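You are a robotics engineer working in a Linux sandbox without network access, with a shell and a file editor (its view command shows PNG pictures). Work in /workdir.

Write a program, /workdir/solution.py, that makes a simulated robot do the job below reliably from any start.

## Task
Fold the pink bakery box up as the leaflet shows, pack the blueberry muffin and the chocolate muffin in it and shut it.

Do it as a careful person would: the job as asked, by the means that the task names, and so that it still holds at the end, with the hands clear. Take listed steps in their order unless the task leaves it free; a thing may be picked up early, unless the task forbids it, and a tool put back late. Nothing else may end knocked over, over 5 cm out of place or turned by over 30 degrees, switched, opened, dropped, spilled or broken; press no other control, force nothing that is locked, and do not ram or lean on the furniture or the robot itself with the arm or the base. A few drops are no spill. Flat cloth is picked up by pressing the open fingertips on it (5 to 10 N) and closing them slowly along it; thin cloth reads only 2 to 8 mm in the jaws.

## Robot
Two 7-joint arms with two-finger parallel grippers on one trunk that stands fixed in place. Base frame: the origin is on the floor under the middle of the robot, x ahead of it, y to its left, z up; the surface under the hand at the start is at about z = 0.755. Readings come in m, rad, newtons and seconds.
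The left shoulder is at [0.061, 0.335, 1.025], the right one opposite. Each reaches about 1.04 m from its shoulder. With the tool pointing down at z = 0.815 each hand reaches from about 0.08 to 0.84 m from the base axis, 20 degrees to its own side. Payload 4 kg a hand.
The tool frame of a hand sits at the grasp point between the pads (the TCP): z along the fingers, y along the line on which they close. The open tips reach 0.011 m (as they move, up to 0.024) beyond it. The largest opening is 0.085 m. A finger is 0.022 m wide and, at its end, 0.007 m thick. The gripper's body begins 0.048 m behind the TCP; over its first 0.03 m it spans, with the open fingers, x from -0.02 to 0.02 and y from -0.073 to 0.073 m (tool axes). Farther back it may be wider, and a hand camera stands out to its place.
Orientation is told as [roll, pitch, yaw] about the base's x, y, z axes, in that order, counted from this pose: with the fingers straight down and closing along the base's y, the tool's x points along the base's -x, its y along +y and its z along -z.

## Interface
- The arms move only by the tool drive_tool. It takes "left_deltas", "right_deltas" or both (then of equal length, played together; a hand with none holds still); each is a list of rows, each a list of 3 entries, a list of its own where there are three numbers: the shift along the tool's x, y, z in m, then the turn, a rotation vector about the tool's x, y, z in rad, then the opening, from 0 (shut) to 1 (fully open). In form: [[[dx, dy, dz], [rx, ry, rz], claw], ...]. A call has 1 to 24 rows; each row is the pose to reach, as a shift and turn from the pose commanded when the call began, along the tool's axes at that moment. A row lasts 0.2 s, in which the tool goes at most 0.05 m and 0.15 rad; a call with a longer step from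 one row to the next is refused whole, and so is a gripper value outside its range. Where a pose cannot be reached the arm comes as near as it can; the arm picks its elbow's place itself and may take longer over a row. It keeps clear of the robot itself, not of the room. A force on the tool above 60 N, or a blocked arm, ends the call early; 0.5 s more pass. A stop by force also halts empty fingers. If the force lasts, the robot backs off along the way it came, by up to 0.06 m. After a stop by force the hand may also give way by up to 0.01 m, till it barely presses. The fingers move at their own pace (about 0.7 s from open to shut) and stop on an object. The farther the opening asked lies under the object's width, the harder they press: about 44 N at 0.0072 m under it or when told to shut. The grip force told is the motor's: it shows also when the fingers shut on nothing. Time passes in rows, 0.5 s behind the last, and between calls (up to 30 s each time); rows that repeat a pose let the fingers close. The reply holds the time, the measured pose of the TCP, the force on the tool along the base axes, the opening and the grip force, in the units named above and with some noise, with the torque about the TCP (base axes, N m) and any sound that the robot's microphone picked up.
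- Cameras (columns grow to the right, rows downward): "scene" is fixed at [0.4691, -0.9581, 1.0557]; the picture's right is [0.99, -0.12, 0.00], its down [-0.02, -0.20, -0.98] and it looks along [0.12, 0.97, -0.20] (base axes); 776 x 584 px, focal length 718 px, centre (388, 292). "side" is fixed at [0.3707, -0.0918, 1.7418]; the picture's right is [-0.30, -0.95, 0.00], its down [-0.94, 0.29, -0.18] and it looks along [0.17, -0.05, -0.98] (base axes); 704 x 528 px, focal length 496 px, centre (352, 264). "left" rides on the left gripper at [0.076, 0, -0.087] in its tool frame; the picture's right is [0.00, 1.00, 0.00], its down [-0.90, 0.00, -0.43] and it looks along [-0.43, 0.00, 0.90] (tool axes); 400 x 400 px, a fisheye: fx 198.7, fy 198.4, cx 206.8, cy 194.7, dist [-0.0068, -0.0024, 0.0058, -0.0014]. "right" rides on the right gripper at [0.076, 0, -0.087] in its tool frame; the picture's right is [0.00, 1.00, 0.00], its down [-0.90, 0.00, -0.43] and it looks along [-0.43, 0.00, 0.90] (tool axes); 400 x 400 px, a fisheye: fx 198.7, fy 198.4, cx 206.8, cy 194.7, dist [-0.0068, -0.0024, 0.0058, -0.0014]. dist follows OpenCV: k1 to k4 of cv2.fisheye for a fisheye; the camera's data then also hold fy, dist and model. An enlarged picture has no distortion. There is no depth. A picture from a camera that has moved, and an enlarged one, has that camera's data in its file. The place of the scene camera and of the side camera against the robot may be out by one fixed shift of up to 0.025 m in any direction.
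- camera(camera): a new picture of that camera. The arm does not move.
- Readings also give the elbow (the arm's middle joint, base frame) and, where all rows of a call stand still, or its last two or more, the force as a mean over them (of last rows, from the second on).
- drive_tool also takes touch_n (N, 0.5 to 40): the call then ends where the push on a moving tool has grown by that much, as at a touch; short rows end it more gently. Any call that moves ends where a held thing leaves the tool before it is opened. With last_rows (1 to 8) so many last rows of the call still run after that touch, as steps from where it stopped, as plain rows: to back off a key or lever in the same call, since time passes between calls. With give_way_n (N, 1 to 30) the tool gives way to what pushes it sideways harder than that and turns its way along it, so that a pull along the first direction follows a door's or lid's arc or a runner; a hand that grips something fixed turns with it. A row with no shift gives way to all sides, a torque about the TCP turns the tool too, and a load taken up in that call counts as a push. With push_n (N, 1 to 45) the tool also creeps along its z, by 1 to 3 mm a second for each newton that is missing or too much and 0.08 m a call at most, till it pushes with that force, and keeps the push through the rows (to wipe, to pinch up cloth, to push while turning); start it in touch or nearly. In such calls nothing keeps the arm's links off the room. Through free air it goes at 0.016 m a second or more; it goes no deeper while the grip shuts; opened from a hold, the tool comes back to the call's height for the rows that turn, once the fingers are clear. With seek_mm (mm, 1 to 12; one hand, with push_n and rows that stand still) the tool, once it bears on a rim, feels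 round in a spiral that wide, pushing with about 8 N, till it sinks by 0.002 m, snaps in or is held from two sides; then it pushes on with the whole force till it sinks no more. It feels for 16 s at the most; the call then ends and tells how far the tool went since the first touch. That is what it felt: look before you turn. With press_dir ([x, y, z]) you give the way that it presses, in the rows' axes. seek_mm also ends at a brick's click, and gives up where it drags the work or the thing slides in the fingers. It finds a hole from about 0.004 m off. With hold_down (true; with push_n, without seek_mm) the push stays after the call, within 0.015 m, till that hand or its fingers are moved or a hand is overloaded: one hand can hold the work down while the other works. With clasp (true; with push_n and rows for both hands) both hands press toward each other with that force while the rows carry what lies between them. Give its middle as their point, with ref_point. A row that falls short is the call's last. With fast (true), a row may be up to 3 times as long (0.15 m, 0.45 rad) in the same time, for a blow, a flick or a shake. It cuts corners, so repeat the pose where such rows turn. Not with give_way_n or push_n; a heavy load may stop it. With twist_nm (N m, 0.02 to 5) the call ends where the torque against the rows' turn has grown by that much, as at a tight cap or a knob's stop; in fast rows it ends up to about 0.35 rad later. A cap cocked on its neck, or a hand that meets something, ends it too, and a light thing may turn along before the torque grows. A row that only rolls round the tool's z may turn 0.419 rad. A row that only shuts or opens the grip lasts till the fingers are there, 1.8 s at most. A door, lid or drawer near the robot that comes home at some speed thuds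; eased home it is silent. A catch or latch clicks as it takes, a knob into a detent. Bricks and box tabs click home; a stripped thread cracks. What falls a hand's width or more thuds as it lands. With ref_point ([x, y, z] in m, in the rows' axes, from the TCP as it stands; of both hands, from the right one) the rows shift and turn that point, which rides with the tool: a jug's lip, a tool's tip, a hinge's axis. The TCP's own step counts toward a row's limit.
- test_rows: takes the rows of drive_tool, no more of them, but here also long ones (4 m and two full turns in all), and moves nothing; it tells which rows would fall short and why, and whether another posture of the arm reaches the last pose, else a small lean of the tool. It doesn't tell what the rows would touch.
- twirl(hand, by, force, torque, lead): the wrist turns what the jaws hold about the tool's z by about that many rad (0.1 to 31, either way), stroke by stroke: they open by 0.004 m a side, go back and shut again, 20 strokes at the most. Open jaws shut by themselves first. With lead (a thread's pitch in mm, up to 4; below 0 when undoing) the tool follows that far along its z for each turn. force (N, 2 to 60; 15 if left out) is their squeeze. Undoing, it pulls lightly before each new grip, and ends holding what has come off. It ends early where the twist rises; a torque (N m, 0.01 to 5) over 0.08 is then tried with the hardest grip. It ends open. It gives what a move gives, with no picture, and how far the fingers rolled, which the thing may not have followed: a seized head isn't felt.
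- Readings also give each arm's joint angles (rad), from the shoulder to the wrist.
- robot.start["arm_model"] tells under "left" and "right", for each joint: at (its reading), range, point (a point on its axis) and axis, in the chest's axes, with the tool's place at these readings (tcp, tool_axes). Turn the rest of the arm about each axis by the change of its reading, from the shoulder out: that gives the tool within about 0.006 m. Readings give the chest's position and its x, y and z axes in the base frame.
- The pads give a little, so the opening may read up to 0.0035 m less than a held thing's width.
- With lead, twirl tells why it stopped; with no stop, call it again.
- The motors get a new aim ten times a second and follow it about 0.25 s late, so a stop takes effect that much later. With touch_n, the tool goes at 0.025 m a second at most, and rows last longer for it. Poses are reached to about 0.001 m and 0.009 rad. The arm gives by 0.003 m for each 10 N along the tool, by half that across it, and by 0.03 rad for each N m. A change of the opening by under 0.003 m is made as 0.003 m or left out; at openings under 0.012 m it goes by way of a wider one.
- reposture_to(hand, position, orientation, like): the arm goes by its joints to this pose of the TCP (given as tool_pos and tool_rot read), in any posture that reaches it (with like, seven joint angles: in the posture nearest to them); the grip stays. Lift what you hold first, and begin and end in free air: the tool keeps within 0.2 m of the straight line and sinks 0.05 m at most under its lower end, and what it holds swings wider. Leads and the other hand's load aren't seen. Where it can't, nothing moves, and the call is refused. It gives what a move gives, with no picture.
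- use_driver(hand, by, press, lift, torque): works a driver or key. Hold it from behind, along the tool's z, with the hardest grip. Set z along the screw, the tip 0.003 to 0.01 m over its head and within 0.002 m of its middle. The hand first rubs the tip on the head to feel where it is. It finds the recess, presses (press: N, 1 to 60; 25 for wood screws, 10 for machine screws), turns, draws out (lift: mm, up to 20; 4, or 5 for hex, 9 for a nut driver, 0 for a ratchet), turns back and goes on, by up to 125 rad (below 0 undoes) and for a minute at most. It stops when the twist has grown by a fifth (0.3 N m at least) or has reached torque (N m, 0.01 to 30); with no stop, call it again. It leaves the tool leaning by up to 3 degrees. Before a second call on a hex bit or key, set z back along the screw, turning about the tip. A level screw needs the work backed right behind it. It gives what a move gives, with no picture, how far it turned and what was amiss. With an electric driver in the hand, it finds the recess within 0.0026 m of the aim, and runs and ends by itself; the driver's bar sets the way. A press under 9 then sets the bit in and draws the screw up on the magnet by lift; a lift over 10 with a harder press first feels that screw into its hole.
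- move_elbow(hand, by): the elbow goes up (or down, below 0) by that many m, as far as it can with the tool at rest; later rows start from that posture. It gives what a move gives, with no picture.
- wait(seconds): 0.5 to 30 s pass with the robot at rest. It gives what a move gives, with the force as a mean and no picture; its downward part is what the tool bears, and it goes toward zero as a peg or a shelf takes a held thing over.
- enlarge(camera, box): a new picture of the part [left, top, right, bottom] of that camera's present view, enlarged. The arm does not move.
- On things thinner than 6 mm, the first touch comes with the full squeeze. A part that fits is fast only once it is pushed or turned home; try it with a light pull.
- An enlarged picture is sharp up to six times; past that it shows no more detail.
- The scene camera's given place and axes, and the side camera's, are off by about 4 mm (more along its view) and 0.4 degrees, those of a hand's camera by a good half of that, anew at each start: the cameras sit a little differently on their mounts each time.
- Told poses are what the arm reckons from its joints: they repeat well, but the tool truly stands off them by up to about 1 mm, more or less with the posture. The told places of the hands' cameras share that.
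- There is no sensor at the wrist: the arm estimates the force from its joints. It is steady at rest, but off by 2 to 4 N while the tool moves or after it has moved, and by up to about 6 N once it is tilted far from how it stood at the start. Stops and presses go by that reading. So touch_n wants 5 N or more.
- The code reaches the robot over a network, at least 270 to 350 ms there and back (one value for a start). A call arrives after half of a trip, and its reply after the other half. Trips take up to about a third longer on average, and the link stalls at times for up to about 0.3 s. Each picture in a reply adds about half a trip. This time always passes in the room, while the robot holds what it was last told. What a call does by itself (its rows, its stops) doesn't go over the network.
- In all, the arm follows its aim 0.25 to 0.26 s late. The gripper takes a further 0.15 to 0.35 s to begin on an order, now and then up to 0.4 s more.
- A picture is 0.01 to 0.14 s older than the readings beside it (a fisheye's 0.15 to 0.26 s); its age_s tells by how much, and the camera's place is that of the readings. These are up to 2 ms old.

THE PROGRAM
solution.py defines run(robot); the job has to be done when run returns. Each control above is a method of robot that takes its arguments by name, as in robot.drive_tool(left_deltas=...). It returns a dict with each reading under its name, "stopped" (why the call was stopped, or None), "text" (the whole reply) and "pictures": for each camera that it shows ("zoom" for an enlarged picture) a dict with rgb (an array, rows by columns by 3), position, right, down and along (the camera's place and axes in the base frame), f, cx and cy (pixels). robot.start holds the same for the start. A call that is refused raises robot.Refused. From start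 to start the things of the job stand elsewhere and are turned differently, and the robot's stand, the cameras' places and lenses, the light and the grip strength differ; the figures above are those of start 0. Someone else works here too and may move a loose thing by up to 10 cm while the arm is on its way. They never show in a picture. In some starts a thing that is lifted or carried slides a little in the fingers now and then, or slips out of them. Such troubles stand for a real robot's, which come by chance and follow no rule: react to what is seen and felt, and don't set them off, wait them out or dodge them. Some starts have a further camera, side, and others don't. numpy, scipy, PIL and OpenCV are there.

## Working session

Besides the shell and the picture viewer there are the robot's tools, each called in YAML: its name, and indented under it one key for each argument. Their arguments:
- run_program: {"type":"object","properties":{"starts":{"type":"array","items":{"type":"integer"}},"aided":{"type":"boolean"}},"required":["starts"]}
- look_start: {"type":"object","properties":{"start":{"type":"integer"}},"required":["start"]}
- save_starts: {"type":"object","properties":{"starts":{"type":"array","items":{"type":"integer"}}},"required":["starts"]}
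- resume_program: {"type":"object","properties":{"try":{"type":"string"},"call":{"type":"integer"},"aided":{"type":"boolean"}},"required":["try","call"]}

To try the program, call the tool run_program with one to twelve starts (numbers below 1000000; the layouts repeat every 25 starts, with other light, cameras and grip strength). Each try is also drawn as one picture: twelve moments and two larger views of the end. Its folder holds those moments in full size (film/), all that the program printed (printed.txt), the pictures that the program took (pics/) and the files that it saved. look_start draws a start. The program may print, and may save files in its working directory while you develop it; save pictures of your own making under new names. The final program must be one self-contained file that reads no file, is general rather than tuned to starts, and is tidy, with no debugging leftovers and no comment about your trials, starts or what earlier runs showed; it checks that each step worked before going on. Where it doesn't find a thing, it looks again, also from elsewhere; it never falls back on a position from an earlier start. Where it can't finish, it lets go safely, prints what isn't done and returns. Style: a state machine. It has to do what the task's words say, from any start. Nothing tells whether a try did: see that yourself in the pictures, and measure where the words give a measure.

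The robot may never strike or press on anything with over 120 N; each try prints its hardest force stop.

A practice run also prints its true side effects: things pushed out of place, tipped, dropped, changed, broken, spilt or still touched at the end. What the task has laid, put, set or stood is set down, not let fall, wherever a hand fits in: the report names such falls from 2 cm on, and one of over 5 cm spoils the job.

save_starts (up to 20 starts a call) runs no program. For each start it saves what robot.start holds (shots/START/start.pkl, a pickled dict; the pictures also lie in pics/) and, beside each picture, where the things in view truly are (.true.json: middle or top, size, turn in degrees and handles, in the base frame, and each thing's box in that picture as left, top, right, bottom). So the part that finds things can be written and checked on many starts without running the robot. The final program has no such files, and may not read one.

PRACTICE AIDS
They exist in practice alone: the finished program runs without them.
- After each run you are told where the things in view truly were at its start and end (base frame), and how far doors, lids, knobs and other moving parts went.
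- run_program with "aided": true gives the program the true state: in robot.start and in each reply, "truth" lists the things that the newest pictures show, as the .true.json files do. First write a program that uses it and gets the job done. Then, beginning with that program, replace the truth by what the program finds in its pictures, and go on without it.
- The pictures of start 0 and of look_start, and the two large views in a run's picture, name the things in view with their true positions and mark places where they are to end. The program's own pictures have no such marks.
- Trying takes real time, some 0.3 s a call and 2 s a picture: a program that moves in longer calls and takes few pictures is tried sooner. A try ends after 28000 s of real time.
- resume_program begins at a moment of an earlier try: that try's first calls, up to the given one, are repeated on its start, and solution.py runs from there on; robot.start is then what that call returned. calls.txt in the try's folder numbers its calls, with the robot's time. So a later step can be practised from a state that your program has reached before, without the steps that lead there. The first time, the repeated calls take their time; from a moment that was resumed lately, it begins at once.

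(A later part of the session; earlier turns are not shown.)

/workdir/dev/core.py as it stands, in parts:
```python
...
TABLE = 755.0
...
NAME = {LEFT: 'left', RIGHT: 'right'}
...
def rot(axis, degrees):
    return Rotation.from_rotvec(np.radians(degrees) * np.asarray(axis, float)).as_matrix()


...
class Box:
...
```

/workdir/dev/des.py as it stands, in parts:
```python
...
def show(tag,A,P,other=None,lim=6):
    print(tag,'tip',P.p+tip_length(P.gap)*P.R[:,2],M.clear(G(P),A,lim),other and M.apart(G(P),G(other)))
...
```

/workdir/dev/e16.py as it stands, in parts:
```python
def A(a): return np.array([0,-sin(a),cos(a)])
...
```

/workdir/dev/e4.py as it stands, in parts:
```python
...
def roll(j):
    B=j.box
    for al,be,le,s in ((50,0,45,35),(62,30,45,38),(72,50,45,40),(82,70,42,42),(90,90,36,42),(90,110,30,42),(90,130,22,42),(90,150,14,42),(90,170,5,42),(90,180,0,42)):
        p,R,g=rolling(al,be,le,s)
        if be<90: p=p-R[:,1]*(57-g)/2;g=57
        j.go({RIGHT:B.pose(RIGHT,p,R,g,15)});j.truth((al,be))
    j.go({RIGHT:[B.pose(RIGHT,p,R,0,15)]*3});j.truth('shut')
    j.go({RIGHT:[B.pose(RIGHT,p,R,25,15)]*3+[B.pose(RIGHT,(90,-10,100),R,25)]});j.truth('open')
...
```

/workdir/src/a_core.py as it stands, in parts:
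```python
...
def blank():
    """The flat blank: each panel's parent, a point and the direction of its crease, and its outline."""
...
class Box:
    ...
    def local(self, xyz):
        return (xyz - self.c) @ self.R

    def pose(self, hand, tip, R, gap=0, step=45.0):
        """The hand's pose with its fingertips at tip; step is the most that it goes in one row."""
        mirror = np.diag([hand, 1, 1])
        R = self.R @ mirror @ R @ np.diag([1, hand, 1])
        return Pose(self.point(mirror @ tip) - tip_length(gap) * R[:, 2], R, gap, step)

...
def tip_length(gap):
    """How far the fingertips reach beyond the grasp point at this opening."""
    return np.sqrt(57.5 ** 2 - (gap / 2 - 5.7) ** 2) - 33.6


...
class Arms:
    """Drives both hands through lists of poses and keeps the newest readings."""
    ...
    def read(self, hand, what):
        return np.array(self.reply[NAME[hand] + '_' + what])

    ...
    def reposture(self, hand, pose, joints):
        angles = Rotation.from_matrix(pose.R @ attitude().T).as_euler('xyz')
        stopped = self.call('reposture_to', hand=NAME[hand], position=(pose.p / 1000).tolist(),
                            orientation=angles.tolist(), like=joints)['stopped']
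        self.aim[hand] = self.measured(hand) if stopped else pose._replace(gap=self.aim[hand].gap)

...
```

View /workdir/pics/m.png

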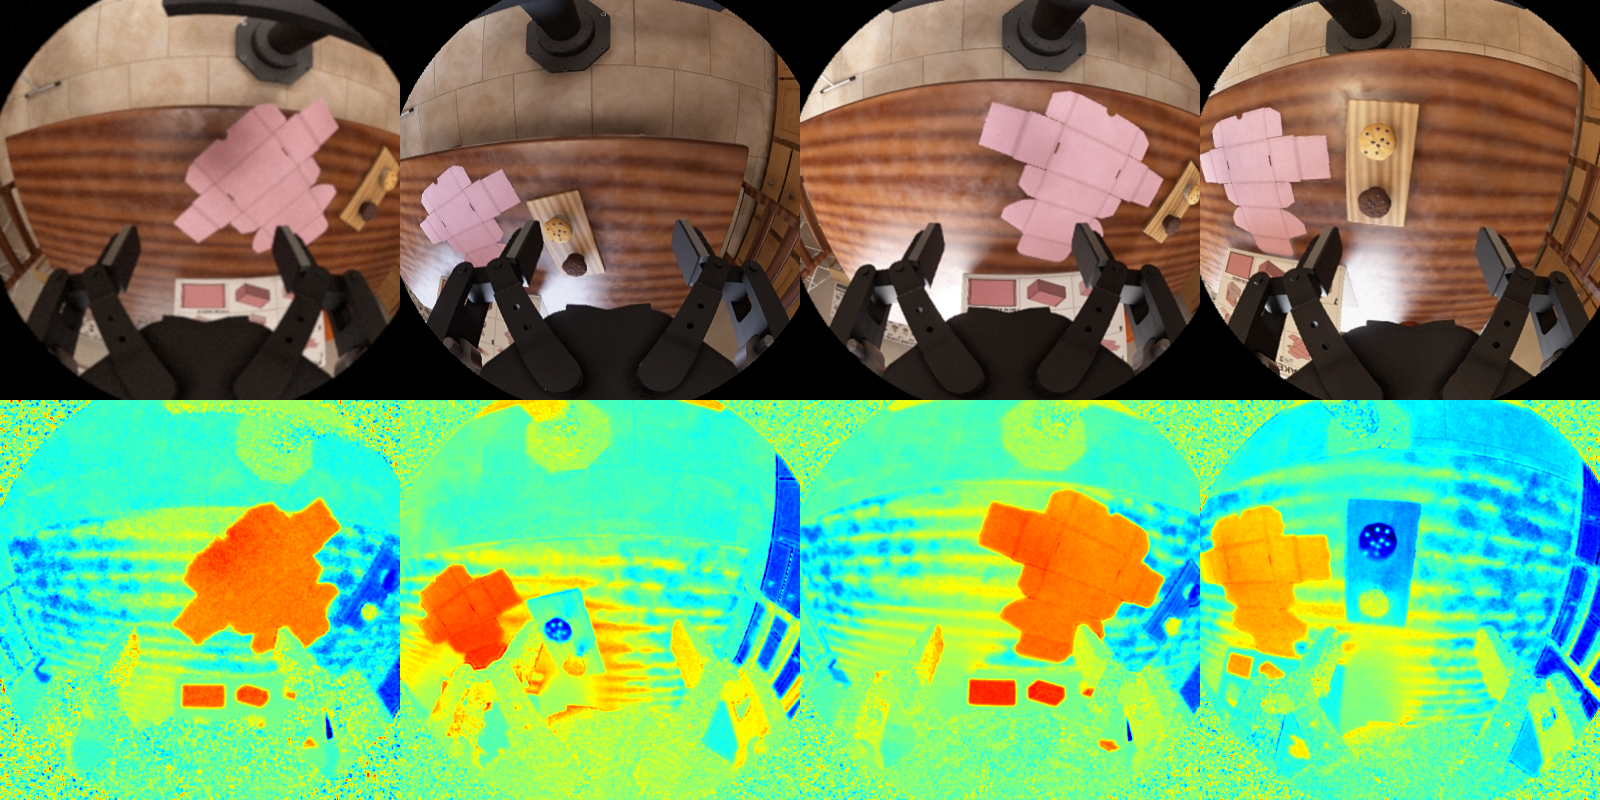

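```bash
cd /workdir; cat > src/b_eyes.py <<'E'


# ---------------------------------------------------------------- the pictures

def sample(image, pixels):
    flat = np.ascontiguousarray(pixels.reshape(-1, pixels.shape[-2], 2), np.float32)
    return cv2.remap(image, flat, None, cv2.INTER_LINEAR).reshape(pixels.shape[:-1] + image.shape[2:])


def unit(vectors):
    return vectors / (np.linalg.norm(vectors, axis=-1, keepdims=True) + 1e-9)


def table_grid(xs, ys, height=0):
    return np.stack(np.broadcast_arrays(xs[:, None], ys[None, :], TABLE + height), -1)


class View:
    """One picture of a hand's camera. Its colour has three channels: light, pinkness and warmth."""

    def __init__(self, picture, hand, pose):
        self.hand, self.origin = hand, 1000 * np.array(picture['position'])
        self.axes = np.array([picture[axis] for axis in ('right', 'down', 'along')])
        self.focal, self.centre = np.array([picture['f'], picture['fy']]), np.array([picture['cx'], picture['cy']])
        self.lens, self.mount = np.r_[picture['dist'][::-1], 1], np.zeros(6)
        logs = np.log(cv2.GaussianBlur(picture['rgb'].astype(np.float32), (0, 0), 0.7) + 12)
        self.colour = logs @ np.float32([[0.3, 1, 1], [0.5, -2.5, 0], [0.2, 1.5, -1]])
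        weighed = self.colour * np.float32([1, 1.5, 0.7])
        self.slopes = [cv2.Sobel(weighed, cv2.CV_32F, *order, scale=1 / 8) for order in ((1, 0), (0, 1))]
        free = np.zeros(logs.shape[:2], np.uint8)
        cv2.circle(free, (len(free) // 2,) * 2, 205, 1, -1)
        half, tip = pose.gap / 2, tip_length(pose.gap)
        for side in (-1, 1):
            for outline in (((half - 2, tip + 2), (half + 16, tip + 2), (half + 36, tip - 48), (half - 2, tip - 44)),
                            ((half - 2, tip - 40), (half + 36, tip - 44), (75, -80), (0, -80), (0, -44))):
                corners = np.array([(x * (13 if z > tip - 20 else 20), side * y, z) for y, z in outline for x in (-1, 1)])
                cv2.fillConvexPoly(free, cv2.convexHull(np.int32(self.project(pose.p + corners @ pose.R.T))), 0)
        self.free = cv2.erode(free, np.ones((5, 5)), borderValue=0).astype(np.float32)

    def eye(self):
        return self.origin + self.mount[:3] @ self.axes

    def project(self, points):
        rays = (points - self.eye()) @ self.axes.T
        rays = rays + np.cross(rays, np.radians(self.mount[3:]))
        radius = np.hypot(rays[..., 0], rays[..., 1]) + 1e-9
        angle = np.arctan2(radius, rays[..., 2])
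        scale = angle * np.polyval(self.lens, np.minimum(angle, 1.3) ** 2) / radius
        return self.centre + self.focal * rays[..., :2] * scale[..., None]

    def at(self, points):
        """The colour at these points of the room, and whether each is in free view."""
        pixels = self.project(points)
        return sample(self.colour, pixels), sample(self.free, pixels) > 0.99

    def contrast(self, pixels, normals):
        """How sharply the colour changes across these pixels."""
        across = sum(sample(slope, pixels) * normals[..., i:i + 1] for i, slope in enumerate(self.slopes))
        return np.linalg.norm(across, axis=-1)

    def nearest_edges(self, pixels, normals, reach, favour=None):
        """For each pixel, how far along its normal the likeliest edge lies, and how clear that edge is."""
        steps = np.arange(-reach - 1, reach + 1.1, 0.5)
        line = pixels[:, None] + steps[:, None] * normals[:, None]
        strength = self.contrast(line, normals[:, None]) * sample(self.free, line)
        before, middle, after = strength[:, :-2], strength[:, 1:-1], strength[:, 2:]
        merit = np.tanh(middle / 0.12) * (middle >= before) * (middle > after)
        if favour:
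            merit = merit * favour(line[:, 1:-1])
        pick = np.arange(len(pixels)), np.argmax(merit * np.exp(-0.5 * (steps[1:-1] / reach) ** 2), 1)
        shift = 0.25 * (after - before)[pick] / ((2 * middle - before - after)[pick] + 1e-6)
        return steps[1:-1][pick[1]] + np.clip(shift, -0.3, 0.3), merit[pick]


def rim_points():
    """Points along all edges of the flat blank, their outward normals, their panels and whether they lie on a crease."""
    found = []
    for index, (name, panel) in enumerate(PANELS.items()):
        outline = np.array(panel.outline, float)
        for a, b in zip(outline, np.roll(outline, -1, 0)):
            count, normal = max(1, round(np.linalg.norm(b - a) / 5)), unit(np.array([b[1] - a[1], a[0] - b[0]]))
            for point in a + (b - a) * (np.arange(count)[:, None] + 0.5) / count:
                beyond = [other for other, each in PANELS.items() if other != name
                          and cv2.pointPolygonTest(np.float32(each.outline), tuple(point + 0.4 * normal), False) > 0]
                if panel.parent not in beyond:
                    found.append((*point, 0, *normal, 0, index, list(PANELS).index(beyond[0]) if beyond else 0))
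    found = np.array(found)
    return found[:, :3], found[:, 3:6], found[:, 6].astype(int), found[:, 7].astype(int)


def panel_map():
    """Which panel lies at each half millimetre of the flat blank, counted from 1."""
    image = np.zeros((1024, 1024), np.uint8)
    for index, panel in enumerate(PANELS.values()):
        cv2.fillPoly(image, [np.int32(np.round(2 * np.array(panel.outline) + 512))], index + 1)
    return image


RIM, RIM_NORMAL, RIM_PANEL, RIM_CHILD = rim_points()
PANEL_MAP = panel_map()


def stacked_frames(box):
    frames = box.frames()
    return tuple(np.array([frames[name][i] for name in PANELS]) for i in (0, 1))


def card_ahead(frames, eye, points):
    """For each point, how far along the ray from the eye the first card lies (inf where there is none)."""
    R, shift = frames
    start, rays = np.einsum('pi,pij->pj', eye - shift, R), unit(points - eye) @ R
    distance = -start[:, 2:] / np.where(np.abs(rays[..., 2]) < 1e-6, 1e-6, rays[..., 2])
    cell = np.clip(2 * (start[:, None, :2] + distance[..., None] * rays[..., :2]) + 512.5, 0, 1023).astype(int)
    hit = (PANEL_MAP[cell[..., 1], cell[..., 0]] == np.arange(1, len(R) + 1)[:, None]) & (distance > 0)
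    return np.where(hit, distance, np.inf).min(0)


class Edges:
    """The edges of a box that a view should show."""

    def __init__(self, box, view):
        self.view = view
        frames, eye = stacked_frames(box), view.eye()
        R, shift = frames[0][RIM_PANEL], frames[1][RIM_PANEL]
        points = np.einsum('nij,nj->ni', R, RIM) + shift
        rays, along = unit(points - eye), np.einsum('nij,nj->ni', R, np.cross(W, RIM_NORMAL))
        facing = -np.sum(rays * R[..., 2], 1)
        aside = np.cross(rays, along) * np.sign(facing)[:, None]
        distance, bend = np.linalg.norm(points - eye, axis=1), np.abs(list(box.folds.values()))[RIM_CHILD]
        pixels = view.project(points)
        shown = ((RIM_CHILD == 0) | (bend > 40)) & (sample(view.free, pixels) > 0.99)
        shown &= (card_ahead(frames, eye, points) > distance - 3) & (np.linalg.norm(aside, axis=1) > 0.25)
        shown &= (pixels > 3).all(1) & (pixels < len(view.free) - 4).all(1)
        self.index = np.flatnonzero(shown)
        points, aside, distance, self.pixels = points[shown], unit(aside[shown]), distance[shown], pixels[shown]
        self.flat = RIM[shown] + HALF * np.outer(np.sign(facing[shown]), W)
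        tangent = view.project(points + along[shown]) - self.pixels
        self.normals = unit(tangent[:, ::-1] * (1, -1))
        self.normals *= np.sign(np.sum(self.normals * (view.project(points + aside) - self.pixels), 1))[:, None]
        sides = [np.isfinite(card_ahead(frames, eye, points + aside * distance[:, None] * way)) for way in (-0.012, 0.012)]
        self.outline = sides[0].astype(int) - sides[1]
        behind = card_ahead(frames, eye, points + aside * distance[:, None] * 0.012)
        self.seam = (RIM_CHILD[shown] == 0) & (np.abs(behind - distance) < 5)

    def place(self, frames):
        R, shift = (each[RIM_PANEL[self.index]] for each in frames)
        return self.view.project(np.einsum('nij,nj->ni', R, self.flat) + shift)

    def favour(self, line):
        """An edge of the box's outline is pinker on its inner side."""
        out = 2 * (self.normals * self.outline[:, None])[:, None]
        drop = (sample(self.view.colour, line - out) - sample(self.view.colour, line + out))[..., 1]
        return np.where(self.outline[:, None], np.clip(drop / 0.1, 0, 1), 0.5 * ~self.seam[:, None])


def refine(boxes, views, loose=(), reaches=(6, 4, 3, 2, 2), mounts=None):
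    """Moves each box until its edges lie on those of its views; loose creases may turn, and so may camera mounts."""
    size = 3 + len(loose)
    first = np.concatenate([[box.x, box.y, box.yaw] + [box.folds[name] for name in loose] for box in boxes]
                           + [np.zeros(6) for _ in mounts or ()])
    spread = np.array(([30, 30, 15] + [8] * len(loose)) * len(boxes) + [2.5, 2.5, 3.5, 0.25, 0.25, 0.25] * len(mounts or ()))

    def unpack(values):
        for i, hand in enumerate(mounts or ()):
            mounts[hand][:] = values[size * len(boxes) + 6 * i:][:6]
        return [Box(*part[:3], {**box.folds, **dict(zip(loose, part[3:]))})
                for box, part in zip(boxes, values[:size * len(boxes)].reshape(-1, size))]
    values = first.copy()
    for reach in reaches:
        edges = [[Edges(box, view) for view in group] for box, group in zip(unpack(values), views)]

        def across(values):
            frames = [stacked_frames(box) for box in unpack(values)]
            return np.concatenate([np.sum(each.place(frame) * each.normals, 1)
                                   for frame, group in zip(frames, edges) for each in group])
        error, clear = np.hstack([each.view.nearest_edges(each.place(stacked_frames(box)), each.normals, reach, each.favour)
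                                  for box, group in zip(unpack(values), edges) for each in group])
        here = across(values)
        slope = np.column_stack([(across(values + nudge) - here) / 0.05 for nudge in 0.05 * np.eye(len(values))])
        step = np.zeros(len(values))
        for scale in np.geomspace(reach, max(0.5, reach / 4), 5):
            weight = clear ** 2 / (1 + ((error - slope @ step) / scale) ** 2) ** 2
            step = np.linalg.solve(slope.T * weight @ slope + np.diag(spread ** -2.0),
                                   slope.T * weight @ error + (first - values) / spread ** 2)
        values = values + step
    return unpack(values)


def agreement(box, views):
    """The share of the box's expected outline that the views show."""
    found = []
    for view in views:
        edges = Edges(box, view)
        error, clear = view.nearest_edges(edges.place(stacked_frames(box)), edges.normals, 2, edges.favour)
        found += list(((np.abs(error) < 1.5) & (clear > 0.25))[edges.outline != 0])
    return np.sum(found) / max(len(found), 60)


def find_blank(views):
    """Searches the whole table for the flat blank."""
    xs, ys = np.arange(100, 1100, 5.0), np.arange(-700, 500, 5.0)
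    colours, free = map(np.array, zip(*(view.at(table_grid(xs, ys)) for view in views)))
    pink = np.sum(np.clip(colours[..., 1], -0.1, 0.4) * free, 0) / np.maximum(free.sum(0), 1)
    pink = np.float32(np.where(free.any(0), pink, 0.12))
    best = (-np.inf,)
    for yaw in range(-180, 180, 3):
        offsets = table_grid(np.arange(-54, 55) * 5.0, np.arange(-54, 55) * 5.0) @ rot(W, yaw)
        inside = np.float32(sample(PANEL_MAP, 2 * offsets[..., :2] + 512) > 0)
        shape = inside - cv2.blur(inside, (7, 7))
        _, score, _, (column, row) = cv2.minMaxLoc(cv2.filter2D(pink, -1, shape))
        best = max(best, (score, xs[row], ys[column], yaw))
    return Box(*best[1:])


def find_table_edge(views, box):
    """The table's near edge, as the x where it crosses y = 0 and its slope dx/dy."""
    xs, ys = np.arange(box.x - 330, box.x), np.arange(-500, 200, 10.0)
    grid = table_grid(xs, ys)
    covered = cv2.dilate(sample(PANEL_MAP, 2 * box.local(grid)[..., :2] + 512), np.ones((15, 3))) > 0
    steps = 0
    for view in views:
        colour, free = view.at(grid)
        red = (0.6 * colour[..., 2] + 0.4 * colour[..., 1]).astype(np.float32)
        wide = cv2.filter2D(red, -1, np.float32([-1] * 14 + [0] + [1] * 14)[:, None] / 14)
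        narrow = cv2.filter2D(red, -1, np.float32([-1] * 3 + [0] + [1] * 3)[:, None] / 3)
        usable = cv2.erode(np.uint8(free & ~covered), np.ones((29, 1)), borderValue=0)
        steps = steps + usable * np.sqrt(np.clip(wide, 0, 0.3) * np.clip(narrow, 0, 0.3))
    scores = []
    for slope in np.arange(-0.15, 0.15, 0.004):
        rows = np.arange(len(xs))[:, None] + slope * ys
        sums = sample(np.float32(steps), np.stack(np.broadcast_arrays(np.arange(len(ys)), rows), -1)).mean(1)
        scores.append((sums.max(), xs[sums.argmax()], slope))
    score, x, slope = max(scores)
    return (x, slope) if score > 0.025 else None
E
cat > dev/v0.py <<'E'
import pickle,json,glob,sys,time
for f in ('a_core','b_eyes'): exec(open(f'/workdir/src/{f}.py').read())
np.set_printoptions(precision=1,suppress=True,linewidth=200)
class R0:
    def __init__(s,d): s.start=d
def truth(s):
    T={}
    for f in sorted(glob.glob(f'/workdir/shots/{s}/pics/*.true.json')):
        for t in json.load(open(f))['things']: T[t['name']]=t
    return T
def overlay(box,view,rgb,k=2):
    im=cv2.resize(rgb[...,::-1],None,fx=k,fy=k,interpolation=cv2.INTER_CUBIC);im[cv2.resize(view.free,None,fx=k,fy=k)<.5]//=2
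    e=Edges(box,view)
    for p,o,s in zip(e.place(stacked_frames(box)),e.outline,e.seam): cv2.circle(im,tuple(np.int32(np.round((p*k+(k-1)/2)*16))),12,(0,255,0) if o else (0,0,255) if s else (255,128,0),-1,shift=4)
    return im
if __name__=='__main__':
  T=[]
  for s in range(40):
    d=pickle.load(open(f'/workdir/shots/{s}/start.pkl','rb'));A=Arms(R0(d));t0=time.time()
    views=[View(d['pictures'][NAME[h]],h,A.aim[h]) for h in NAME];t=truth(s)['pink bakery box']
    b=find_blank(views);b0=b;b,=refine([b],[views]);e=find_table_edge(views,b)
    print(s,np.array([b0.x,b0.y,b0.yaw])-[1000*t['centre'][0],1000*t['centre'][1],t['yaw']],np.array([b.x,b.y,b.yaw])-[1000*t['centre'][0],1000*t['centre'][1],t['yaw']],round(agreement(b,views),2),e and (round(e[0]),round(np.degrees(e[1]),1)),round(time.time()-t0,1))
    if s in (0,7,2):
        im=overlay(b,views[1],d['pictures']['right']['rgb'])
        for y in range(-500,200,20): cv2.circle(im,tuple(np.int32(2*views[1].project(np.array([e[0]+e[1]*y,y,TABLE]))+1)),1,(0,255,255),-1)
        T.append(im[100:650,200:750])
  cv2.imwrite('/workdir/pics/m.png',np.hstack(T))
E
python dev/v0.py
```

```text
0 [ 2. -5.  1.] [-3.4 -0.7 -0.1] 0.72 (378, np.float64(-0.3)) 0.3
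1 [-2. -5.  1.] [-1.9 -6.2  0.2] 0.69 (330, np.float64(-0.1)) 0.3
2 [-2. -3.  0.] [-1.1 -1.2  0.2] 0.76 (382, np.float64(0.1)) 0.3
3 [-6.  3.  0.] [-7.   3.4 -0.4] 0.94 (377, np.float64(0.3)) 0.3
4 [-2.  1. -1.] [ 0.3  1.4 -0.8] 0.79 (333, np.float64(-0.1)) 0.4
5 [-4. -1. -1.] [-1.7 -1.8 -0.1] 0.94 (382, np.float64(0.1)) 0.4
6 [1. 0. 0.] [-2.7 -1.8 -0.1] 0.92 (378, np.float64(0.1)) 0.4
7 [-5.  1. -2.] [-1.8  0.4 -0.2] 0.94 (477, np.float64(-0.1)) 0.4
8 [ 1.  0. -1.] [-0.4  0.6  0. ] 0.97 (331, np.float64(-0.3)) 0.4
9 [0. 2. 1.] [-0.  -0.2  0.5] 0.83 (382, np.float64(0.1)) 0.4
10 [ 0. -2.  0.] [-1.4  0.7 -0.4] 0.95 (331, np.float64(-0.3)) 0.4
11 [-2. -6.  1.] [-2.3 -2.7 -0.4] 0.91 (331, np.float64(0.3)) 0.4
12 [-3. -2. -1.] [-2.4 -2.1 -0. ] 0.99 (331, np.float64(-0.3)) 0.4
13 [ 0. -1. -1.] [-0.8  1.1 -0.6] 0.88 (331, np.float64(0.3)) 0.4
14 [-2.  1.  1.] [-0.7 -0.4 -0. ] 0.72 (328, np.float64(-0.6)) 0.4
15 [-3.  2.  1.] [-2.1  2.3  0.5] 0.89 (381, np.float64(-0.1)) 0.4
16 [-1. -3.  0.] [-2.4 -2.3  0.1] 0.98 (330, np.float64(-0.1)) 0.4
17 [-1. -1. -1.] [-2.2 -5.2  0.3] 0.9 (332, np.float64(-0.1)) 0.4
18 [ 0. -3.  0.] [ 0.3 -4.7  0.3] 0.83 (333, np.float64(-0.1)) 0.4
19 [ 1. -4. -1.] [-0.6 -3.7 -0.1] 0.96 (379, np.float64(-0.1)) 0.4
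20 [-1. -1. -1.] [-0.7 -2.3  0.3] 0.88 (333, np.float64(-0.1)) 0.4
21 [-1.  1. -2.] [-0.6  0.6 -0.9] 0.74 (380, np.float64(0.1)) 0.4
22 [-1.  0.  1.] [-1.6 -1.2  0.7] 0.88 (330, np.float64(-0.6)) 0.4
23 [2. 3. 1.] [1.4 3.  0.1] 0.77 (383, np.float64(0.1)) 0.4
24 [ 0. -3.  0.] [ 0.6 -1.6 -0.1] 0.99 (333, np.float64(-0.1)) 0.4
25 [ 2. -5.  1.] [-0.3 -2.  -0.1] 0.98 (380, np.float64(-0.1)) 0.4
26 [-2. -5.  1.] [-2.9 -3.  -0.1] 0.91 (329, np.float64(0.1)) 0.4
27 [-7. -8.  0.] [-4.3 -6.4 -0.3] 0.88 (379, np.float64(0.1)) 0.4
28 [-2. -3.  0.] [-1.2 -2.3  0.2] 0.68 (381, np.float64(-0.1)) 0.4
29 [-2. -4. -1.] [-3.  -2.3 -0.4] 0.87 (328, np.float64(-0.1)) 0.4
30 [-4. -1. -1.] [-3.2 -0.8  0. ] 0.87 (379, np.float64(0.1)) 0.4
31 [ 1. -1.  0.] [ 1.3 -2.7 -0.3] 0.92 (383, np.float64(-0.1)) 0.4
32 [-5.  6. -2.] [-3.5  4.8 -0.1] 0.88 (474, np.float64(-0.3)) 0.4
33 [-4.  0. -1.] [-4.4 -1.9 -0.1] 0.92 (328, np.float64(-0.1)) 0.4
34 [-5.  2.  1.] [-5.2 -1.6  0.2] 0.77 (375, np.float64(-0.3)) 0.4
35 [ 0. -2.  0.] [-1.9 -0.3 -0.4] 0.83 (330, np.float64(-0.3)) 0.4
36 [-2. -1.  1.] [-3.5 -1.8  0. ] 0.8 (331, np.float64(0.1)) 0.5
37 [-3.  3. -1.] [-2.4 -0.1 -0. ] 0.97 (329, np.float64(-0.1)) 0.5
38 [ 0. -1. -1.] [-0.8  1.3 -0.4] 0.89 (330, np.float64(-0.1)) 0.4
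39 [-2. -4.  1.] [-1.2  0.9 -0.1] 0.8 (330, np.float64(0.3)) 0.4
```

View /workdir/pics/m.png

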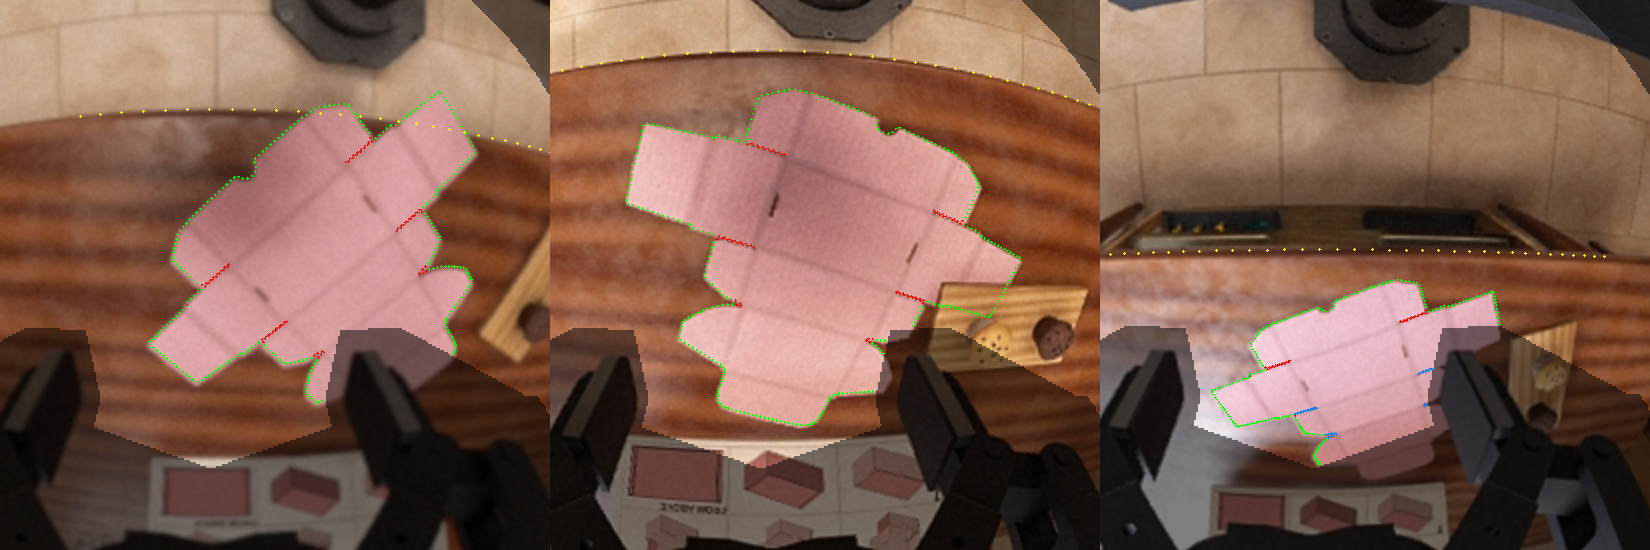

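```bash
cd /workdir; ls; ls src dev runs | head -120; cat src/a_core.py
```

```text
__pycache__
ck_back.pkl
ck_drag.pkl
ck_ear.pkl
ck_end.pkl
ck_front.pkl
ck_hold.pkl
ck_pinch.pkl
ck_prelift.pkl
ck_release.pkl
ck_roll.pkl
ck_scoop.pkl
dev
edge.py
geo.py
mk.sh
mont.py
pics
rect0.py
runs
shots
show_true.py
solution.py
src
start0
summ.py
t.py
top.py
top2.py
top3.py
dev:
core.py
des.py
dry.py
e1.py
e10.py
e11.py
e12.py
e13.py
e14.py
e15.py
e16.py
e2.py
e3.py
e4.py
e5.py
e6.py
e7.py
e8.py
e9.py
harness.py
lib0.py
lib1.py
model.py
v0.py

runs:
003_start1
004_start1
005_start22
006_start22
007_start22
008_start22
009_start22
010_start15
011_start15
012_start15
013_start15
014_start1
015_start1
016_start1
017_start1
018_start22
019_start22
020_start22
021_start22
022_start22
023_start22
024_start22
025_start22
026_start22
027_start22
028_start22
029_start22
030_start22
031_start1
031_start22
032_start22
033_start22
034_start22
035_start22
036_start22
037_start22
038_start22

src:
a_core.py
b_eyes.py
c_moves.py
"""Folds the pink bakery box, packs the two muffins in it and shuts it.

Lengths are in mm and angles in degrees. The box's own axes are u (to its right), v (to its back) and
w (up), from the middle of its floor. A hand's poses are written for the right hand and mirrored for the
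left one, so u always grows toward that hand's own side.
"""
import re
from collections import Counter, namedtuple

import cv2
import numpy as np
from scipy.spatial.transform import Rotation

TABLE = 755.0
LEFT, RIGHT = -1, 1
NAME = {LEFT: 'left', RIGHT: 'right'}
OPEN = 85.3
U, V, W = np.eye(3)
Pose = namedtuple('Pose', 'p R gap step', defaults=[45.0])


class Trouble(Exception):
    """A step did not go as planned."""


# ---------------------------------------------------------------- geometry

def sin(a):
    return np.sin(np.radians(a))


def cos(a):
    return np.cos(np.radians(a))


def rot(axis, degrees):
    return Rotation.from_rotvec(np.radians(degrees) * np.asarray(axis, float)).as_matrix()


def turn(A, B):
    return Rotation.from_matrix(A.T @ B).as_rotvec()


def backward(a):
    """The direction that rises from the table toward the back by this angle."""
    return np.array([0, cos(a), sin(a)])


def outward(a):
    """The direction that rises from the table toward the side by this angle."""
    return np.array([cos(a), 0, sin(a)])


def arc(u, v, radius, first, last, count):
    return [(u + radius * cos(a), v + radius * sin(a)) for a in np.linspace(first, last, count)]


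HALF = 0.8                                  # half the card's thickness
DEPTH, WIDTH, WALL, LID = 43.5, 75.8, 61.9, 84.6
Panel = namedtuple('Panel', 'parent crease axis outline')


def blank():
    """The flat blank: each panel's parent, a point and the direction of its crease, and its outline."""
    def whole(half):
        return half + [(-u, v) for u, v in half[::-1]]
    ear = [(73.5, 45.7), (108.5, 45.7), (112.7, 50), (112.7, 88), (88, 103.2), (73.5, 104.2)]
    wing = [(67.6, 107.5), (76, 108.7), (85, 111.7), (94, 116.7), (103, 123.7), (112, 132.7),
            (121.5, 143.5), (121.5, 166.5), (67.6, 185.5)]
    panels = {
        'floor': Panel(None, (0, 0), U, whole([(WIDTH, -DEPTH), (WIDTH, DEPTH)])),
        'front': Panel('floor', (0, -DEPTH), -U, whole(arc(0, -105, 10.5, 75, 0, 4) + [(73.5, -105), (73.5, -DEPTH)])),
        'back': Panel('floor', (0, DEPTH), U, whole([(73.5, DEPTH), (73.5, 105.4)])),
        'lid': Panel('back', (0, 105.4), U, whole([(67.6, 105.4), (67.6, 190)])),
        'tuck': Panel('lid', (0, 190), U, whole([(63.5, 190)] + arc(43.5, 226, 20, 0, 90, 5)))}
    for side, name in NAME.items():
        for part, parent, outline in (
                (' front ear', 'front', [(u, -v) for u, v in ear[::-1]]),
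                (' back ear', 'back', ear),
                (' wing', 'lid', wing),
                (' outer', 'floor', [(WIDTH, -44.5), (137.7, -44.5), (137.7, 44.5), (WIDTH, 44.5)]),
                (' top', name + ' outer', [(137.7, -41.5), (142.6, -41.3), (142.6, 41.3), (137.7, 41.5)]),
                (' inner', name + ' top', [(142.6, -41.3), (203.2, -38.4), (203.2, 38.4), (142.6, 41.3)])):
            panels[name + part] = Panel(parent, (side * outline[0][0], 0), -side * V,
                                        [(side * u, v) for u, v in outline[::side]])
    return panels


PANELS = blank()


class Box:
    """Where the box stands on the table, and how far each of its creases is folded."""

    def __init__(self, x, y, yaw, folds=None):
        self.x, self.y, self.yaw = x, y, yaw
        self.c, self.R = np.array([x, y, TABLE]), rot(W, yaw)
        self.folds = {**dict.fromkeys(PANELS, 0.0), **(folds or {})}

    def point(self, uvw):
        return self.c + np.asarray(uvw, float) @ self.R.T

    def local(self, xyz):
        return (xyz - self.c) @ self.R

    def pose(self, hand, tip, R, gap=0, step=45.0):
        """The hand's pose with its fingertips at tip; step is the most that it goes in one row."""
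        mirror = np.diag([hand, 1, 1])
        R = self.R @ mirror @ R @ np.diag([1, hand, 1])
        return Pose(self.point(mirror @ tip) - tip_length(gap) * R[:, 2], R, gap, step)

    def frames(self):
        """For each panel the turn and shift that take its points from the flat blank into the room."""
        frames = {None: (self.R, self.c + HALF * W)}
        for name, panel in PANELS.items():
            R, shift = frames[panel.parent]
            fold, crease = rot(panel.axis, self.folds[name]), np.array([*panel.crease, 0])
            frames[name] = R @ fold, shift + R @ (crease - fold @ crease)
        return frames


def tip_length(gap):
    """How far the fingertips reach beyond the grasp point at this opening."""
    return np.sqrt(57.5 ** 2 - (gap / 2 - 5.7) ** 2) - 33.6


def attitude(out=0, front=0, camera=180):
    """A hand that leans out to its side and to the front; its camera is outside at 0 and in front at 270."""
    return rot(U, front) @ rot(V, out) @ rot(W, camera) @ np.diag([1.0, -1, -1])


FINGER = np.array([(side * x, y, z) for x, y, z in ((11, 0, 0), (11, 7, 0), (7.5, 13.5, -6)) for side in (-1, 1)])


def clear_of(point, normal, R, sides=(-1, 1)):
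    """Where the fingertip is when these fingers just bear on the panel through point."""
    corners = np.vstack([FINGER * (1, side, 1) for side in sides]) @ R.T
    return point + normal * (HALF - (corners @ normal).min())


# ---------------------------------------------------------------- the arms

def blend(A, B, share, hand):
    """An attitude between A and B, rolling the way round that the wrist allows."""
    def split(R):
        axis = np.cross(-W, R[:, 2])
        size = np.linalg.norm(axis)
        tilt = axis * np.degrees(np.arctan2(size, -R[2, 2])) / max(size, 1e-9)
        x = rot(-tilt, 1) @ R[:, 0]
        low = 180 - 35 * hand
        return np.r_[tilt, (np.degrees(np.arctan2(x[1], x[0])) + low) % 360 - low]
    mix = split(A) + share * (split(B) - split(A))
    return rot(mix[:3], 1) @ attitude(camera=mix[3])


class Arms:
    """Drives both hands through lists of poses and keeps the newest readings."""

    def __init__(self, robot):
        self.robot, self.reply = robot, robot.start
        self.aim = {hand: self.measured(hand) for hand in NAME}

    def read(self, hand, what):
        return np.array(self.reply[NAME[hand] + '_' + what])

    def measured(self, hand):
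        R = Rotation.from_euler('xyz', self.read(hand, 'tool_rot')).as_matrix() @ attitude()
        return Pose(1000 * self.read(hand, 'tool_pos'), R, min(OPEN, 1000 * float(self.read(hand, 'width'))))

    def call(self, name, **arguments):
        try:
            reply = getattr(self.robot, name)(**arguments)
        except self.robot.Refused as refusal:
            raise Trouble(str(refusal))
        self.reply = {**self.reply, **reply}
        return reply

    def reposture(self, hand, pose, joints):
        angles = Rotation.from_matrix(pose.R @ attitude().T).as_euler('xyz')
        stopped = self.call('reposture_to', hand=NAME[hand], position=(pose.p / 1000).tolist(),
                            orientation=angles.tolist(), like=joints)['stopped']
        self.aim[hand] = self.measured(hand) if stopped else pose._replace(gap=self.aim[hand].gap)

    def rows(self, ways):
        """Cuts the ways into rows, so that both hands reach their n-th poses together."""
        rows = {hand: [] for hand in ways}
        here = {hand: self.aim[hand] for hand in ways}
        for i in range(max(map(len, ways.values()))):
            goal = {hand: way[min(i, len(way) - 1)] for hand, way in ways.items()}
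            count = 1
            for hand, b in goal.items():
                a = here[hand]
                turns = [blend(a.R, b.R, f, hand) for f in np.linspace(0, 1, 9)]
                angle = 8 * max(np.linalg.norm(turn(P, Q)) for P, Q in zip(turns, turns[1:]))
                count = max(count, np.linalg.norm(b.p - a.p) / b.step, angle / 0.14, abs(b.gap - a.gap) / 25)
            count = int(np.ceil(count))
            for hand, b in goal.items():
                a = here[hand]
                rows[hand] += [Pose(a.p + f * (b.p - a.p), blend(a.R, b.R, f, hand), a.gap + f * (b.gap - a.gap))
                               for f in np.arange(1, count + 1) / count]
            here = goal
        return rows

    def go(self, ways):
        """Plays the ways; a hand that is stopped or falls short raises Trouble."""
        rows = self.rows({hand: way if isinstance(way, list) else [way] for hand, way in ways.items()})
        while any(rows.values()):
            deltas = {}
            for hand, way in rows.items():
                a = self.aim[hand]
                deltas[NAME[hand] + '_deltas'] = [
                    [(a.R.T @ (b.p - a.p) / 1000).tolist(), turn(a.R, b.R).tolist(), float(np.clip(b.gap / OPEN, 0, 1))]
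                    for b in way[:24]]
            reply = self.call('drive_tool', **deltas)
            row = re.search(r'stopped in row (\d+)', reply['text'])
            done = int(row.group(1)) if row else 24
            reached = {hand: way[:done][-1] for hand, way in rows.items()}
            for hand, pose in reached.items():
                here = self.measured(hand)
                short = NAME[hand] + ' hand out of reach' in reply['text'] and np.linalg.norm(here.p - pose.p) > 2
                self.aim[hand] = here._replace(gap=pose.gap) if reply['stopped'] or short else pose
            if reply['stopped'] and 'left the tool' not in reply['stopped']:
                raise Trouble(reply['stopped'])
            if reply['stopped']:
                rows = self.rows({hand: way[done - 1:] if done < len(way) else way[-1:] for hand, way in rows.items()})
            elif any(np.linalg.norm(self.aim[hand].p - pose.p) > 12 for hand, pose in reached.items()):
                raise Trouble('a hand fell short')
            else:
                rows = {hand: way[24:] for hand, way in rows.items()}

    def grip(self, hand, gap):
        """Moves only the fingers, waits for them and tells the opening that they reach."""
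        self.go({hand: [self.aim[hand]._replace(gap=gap)] * 4})
        return self.measured(hand).gap
```

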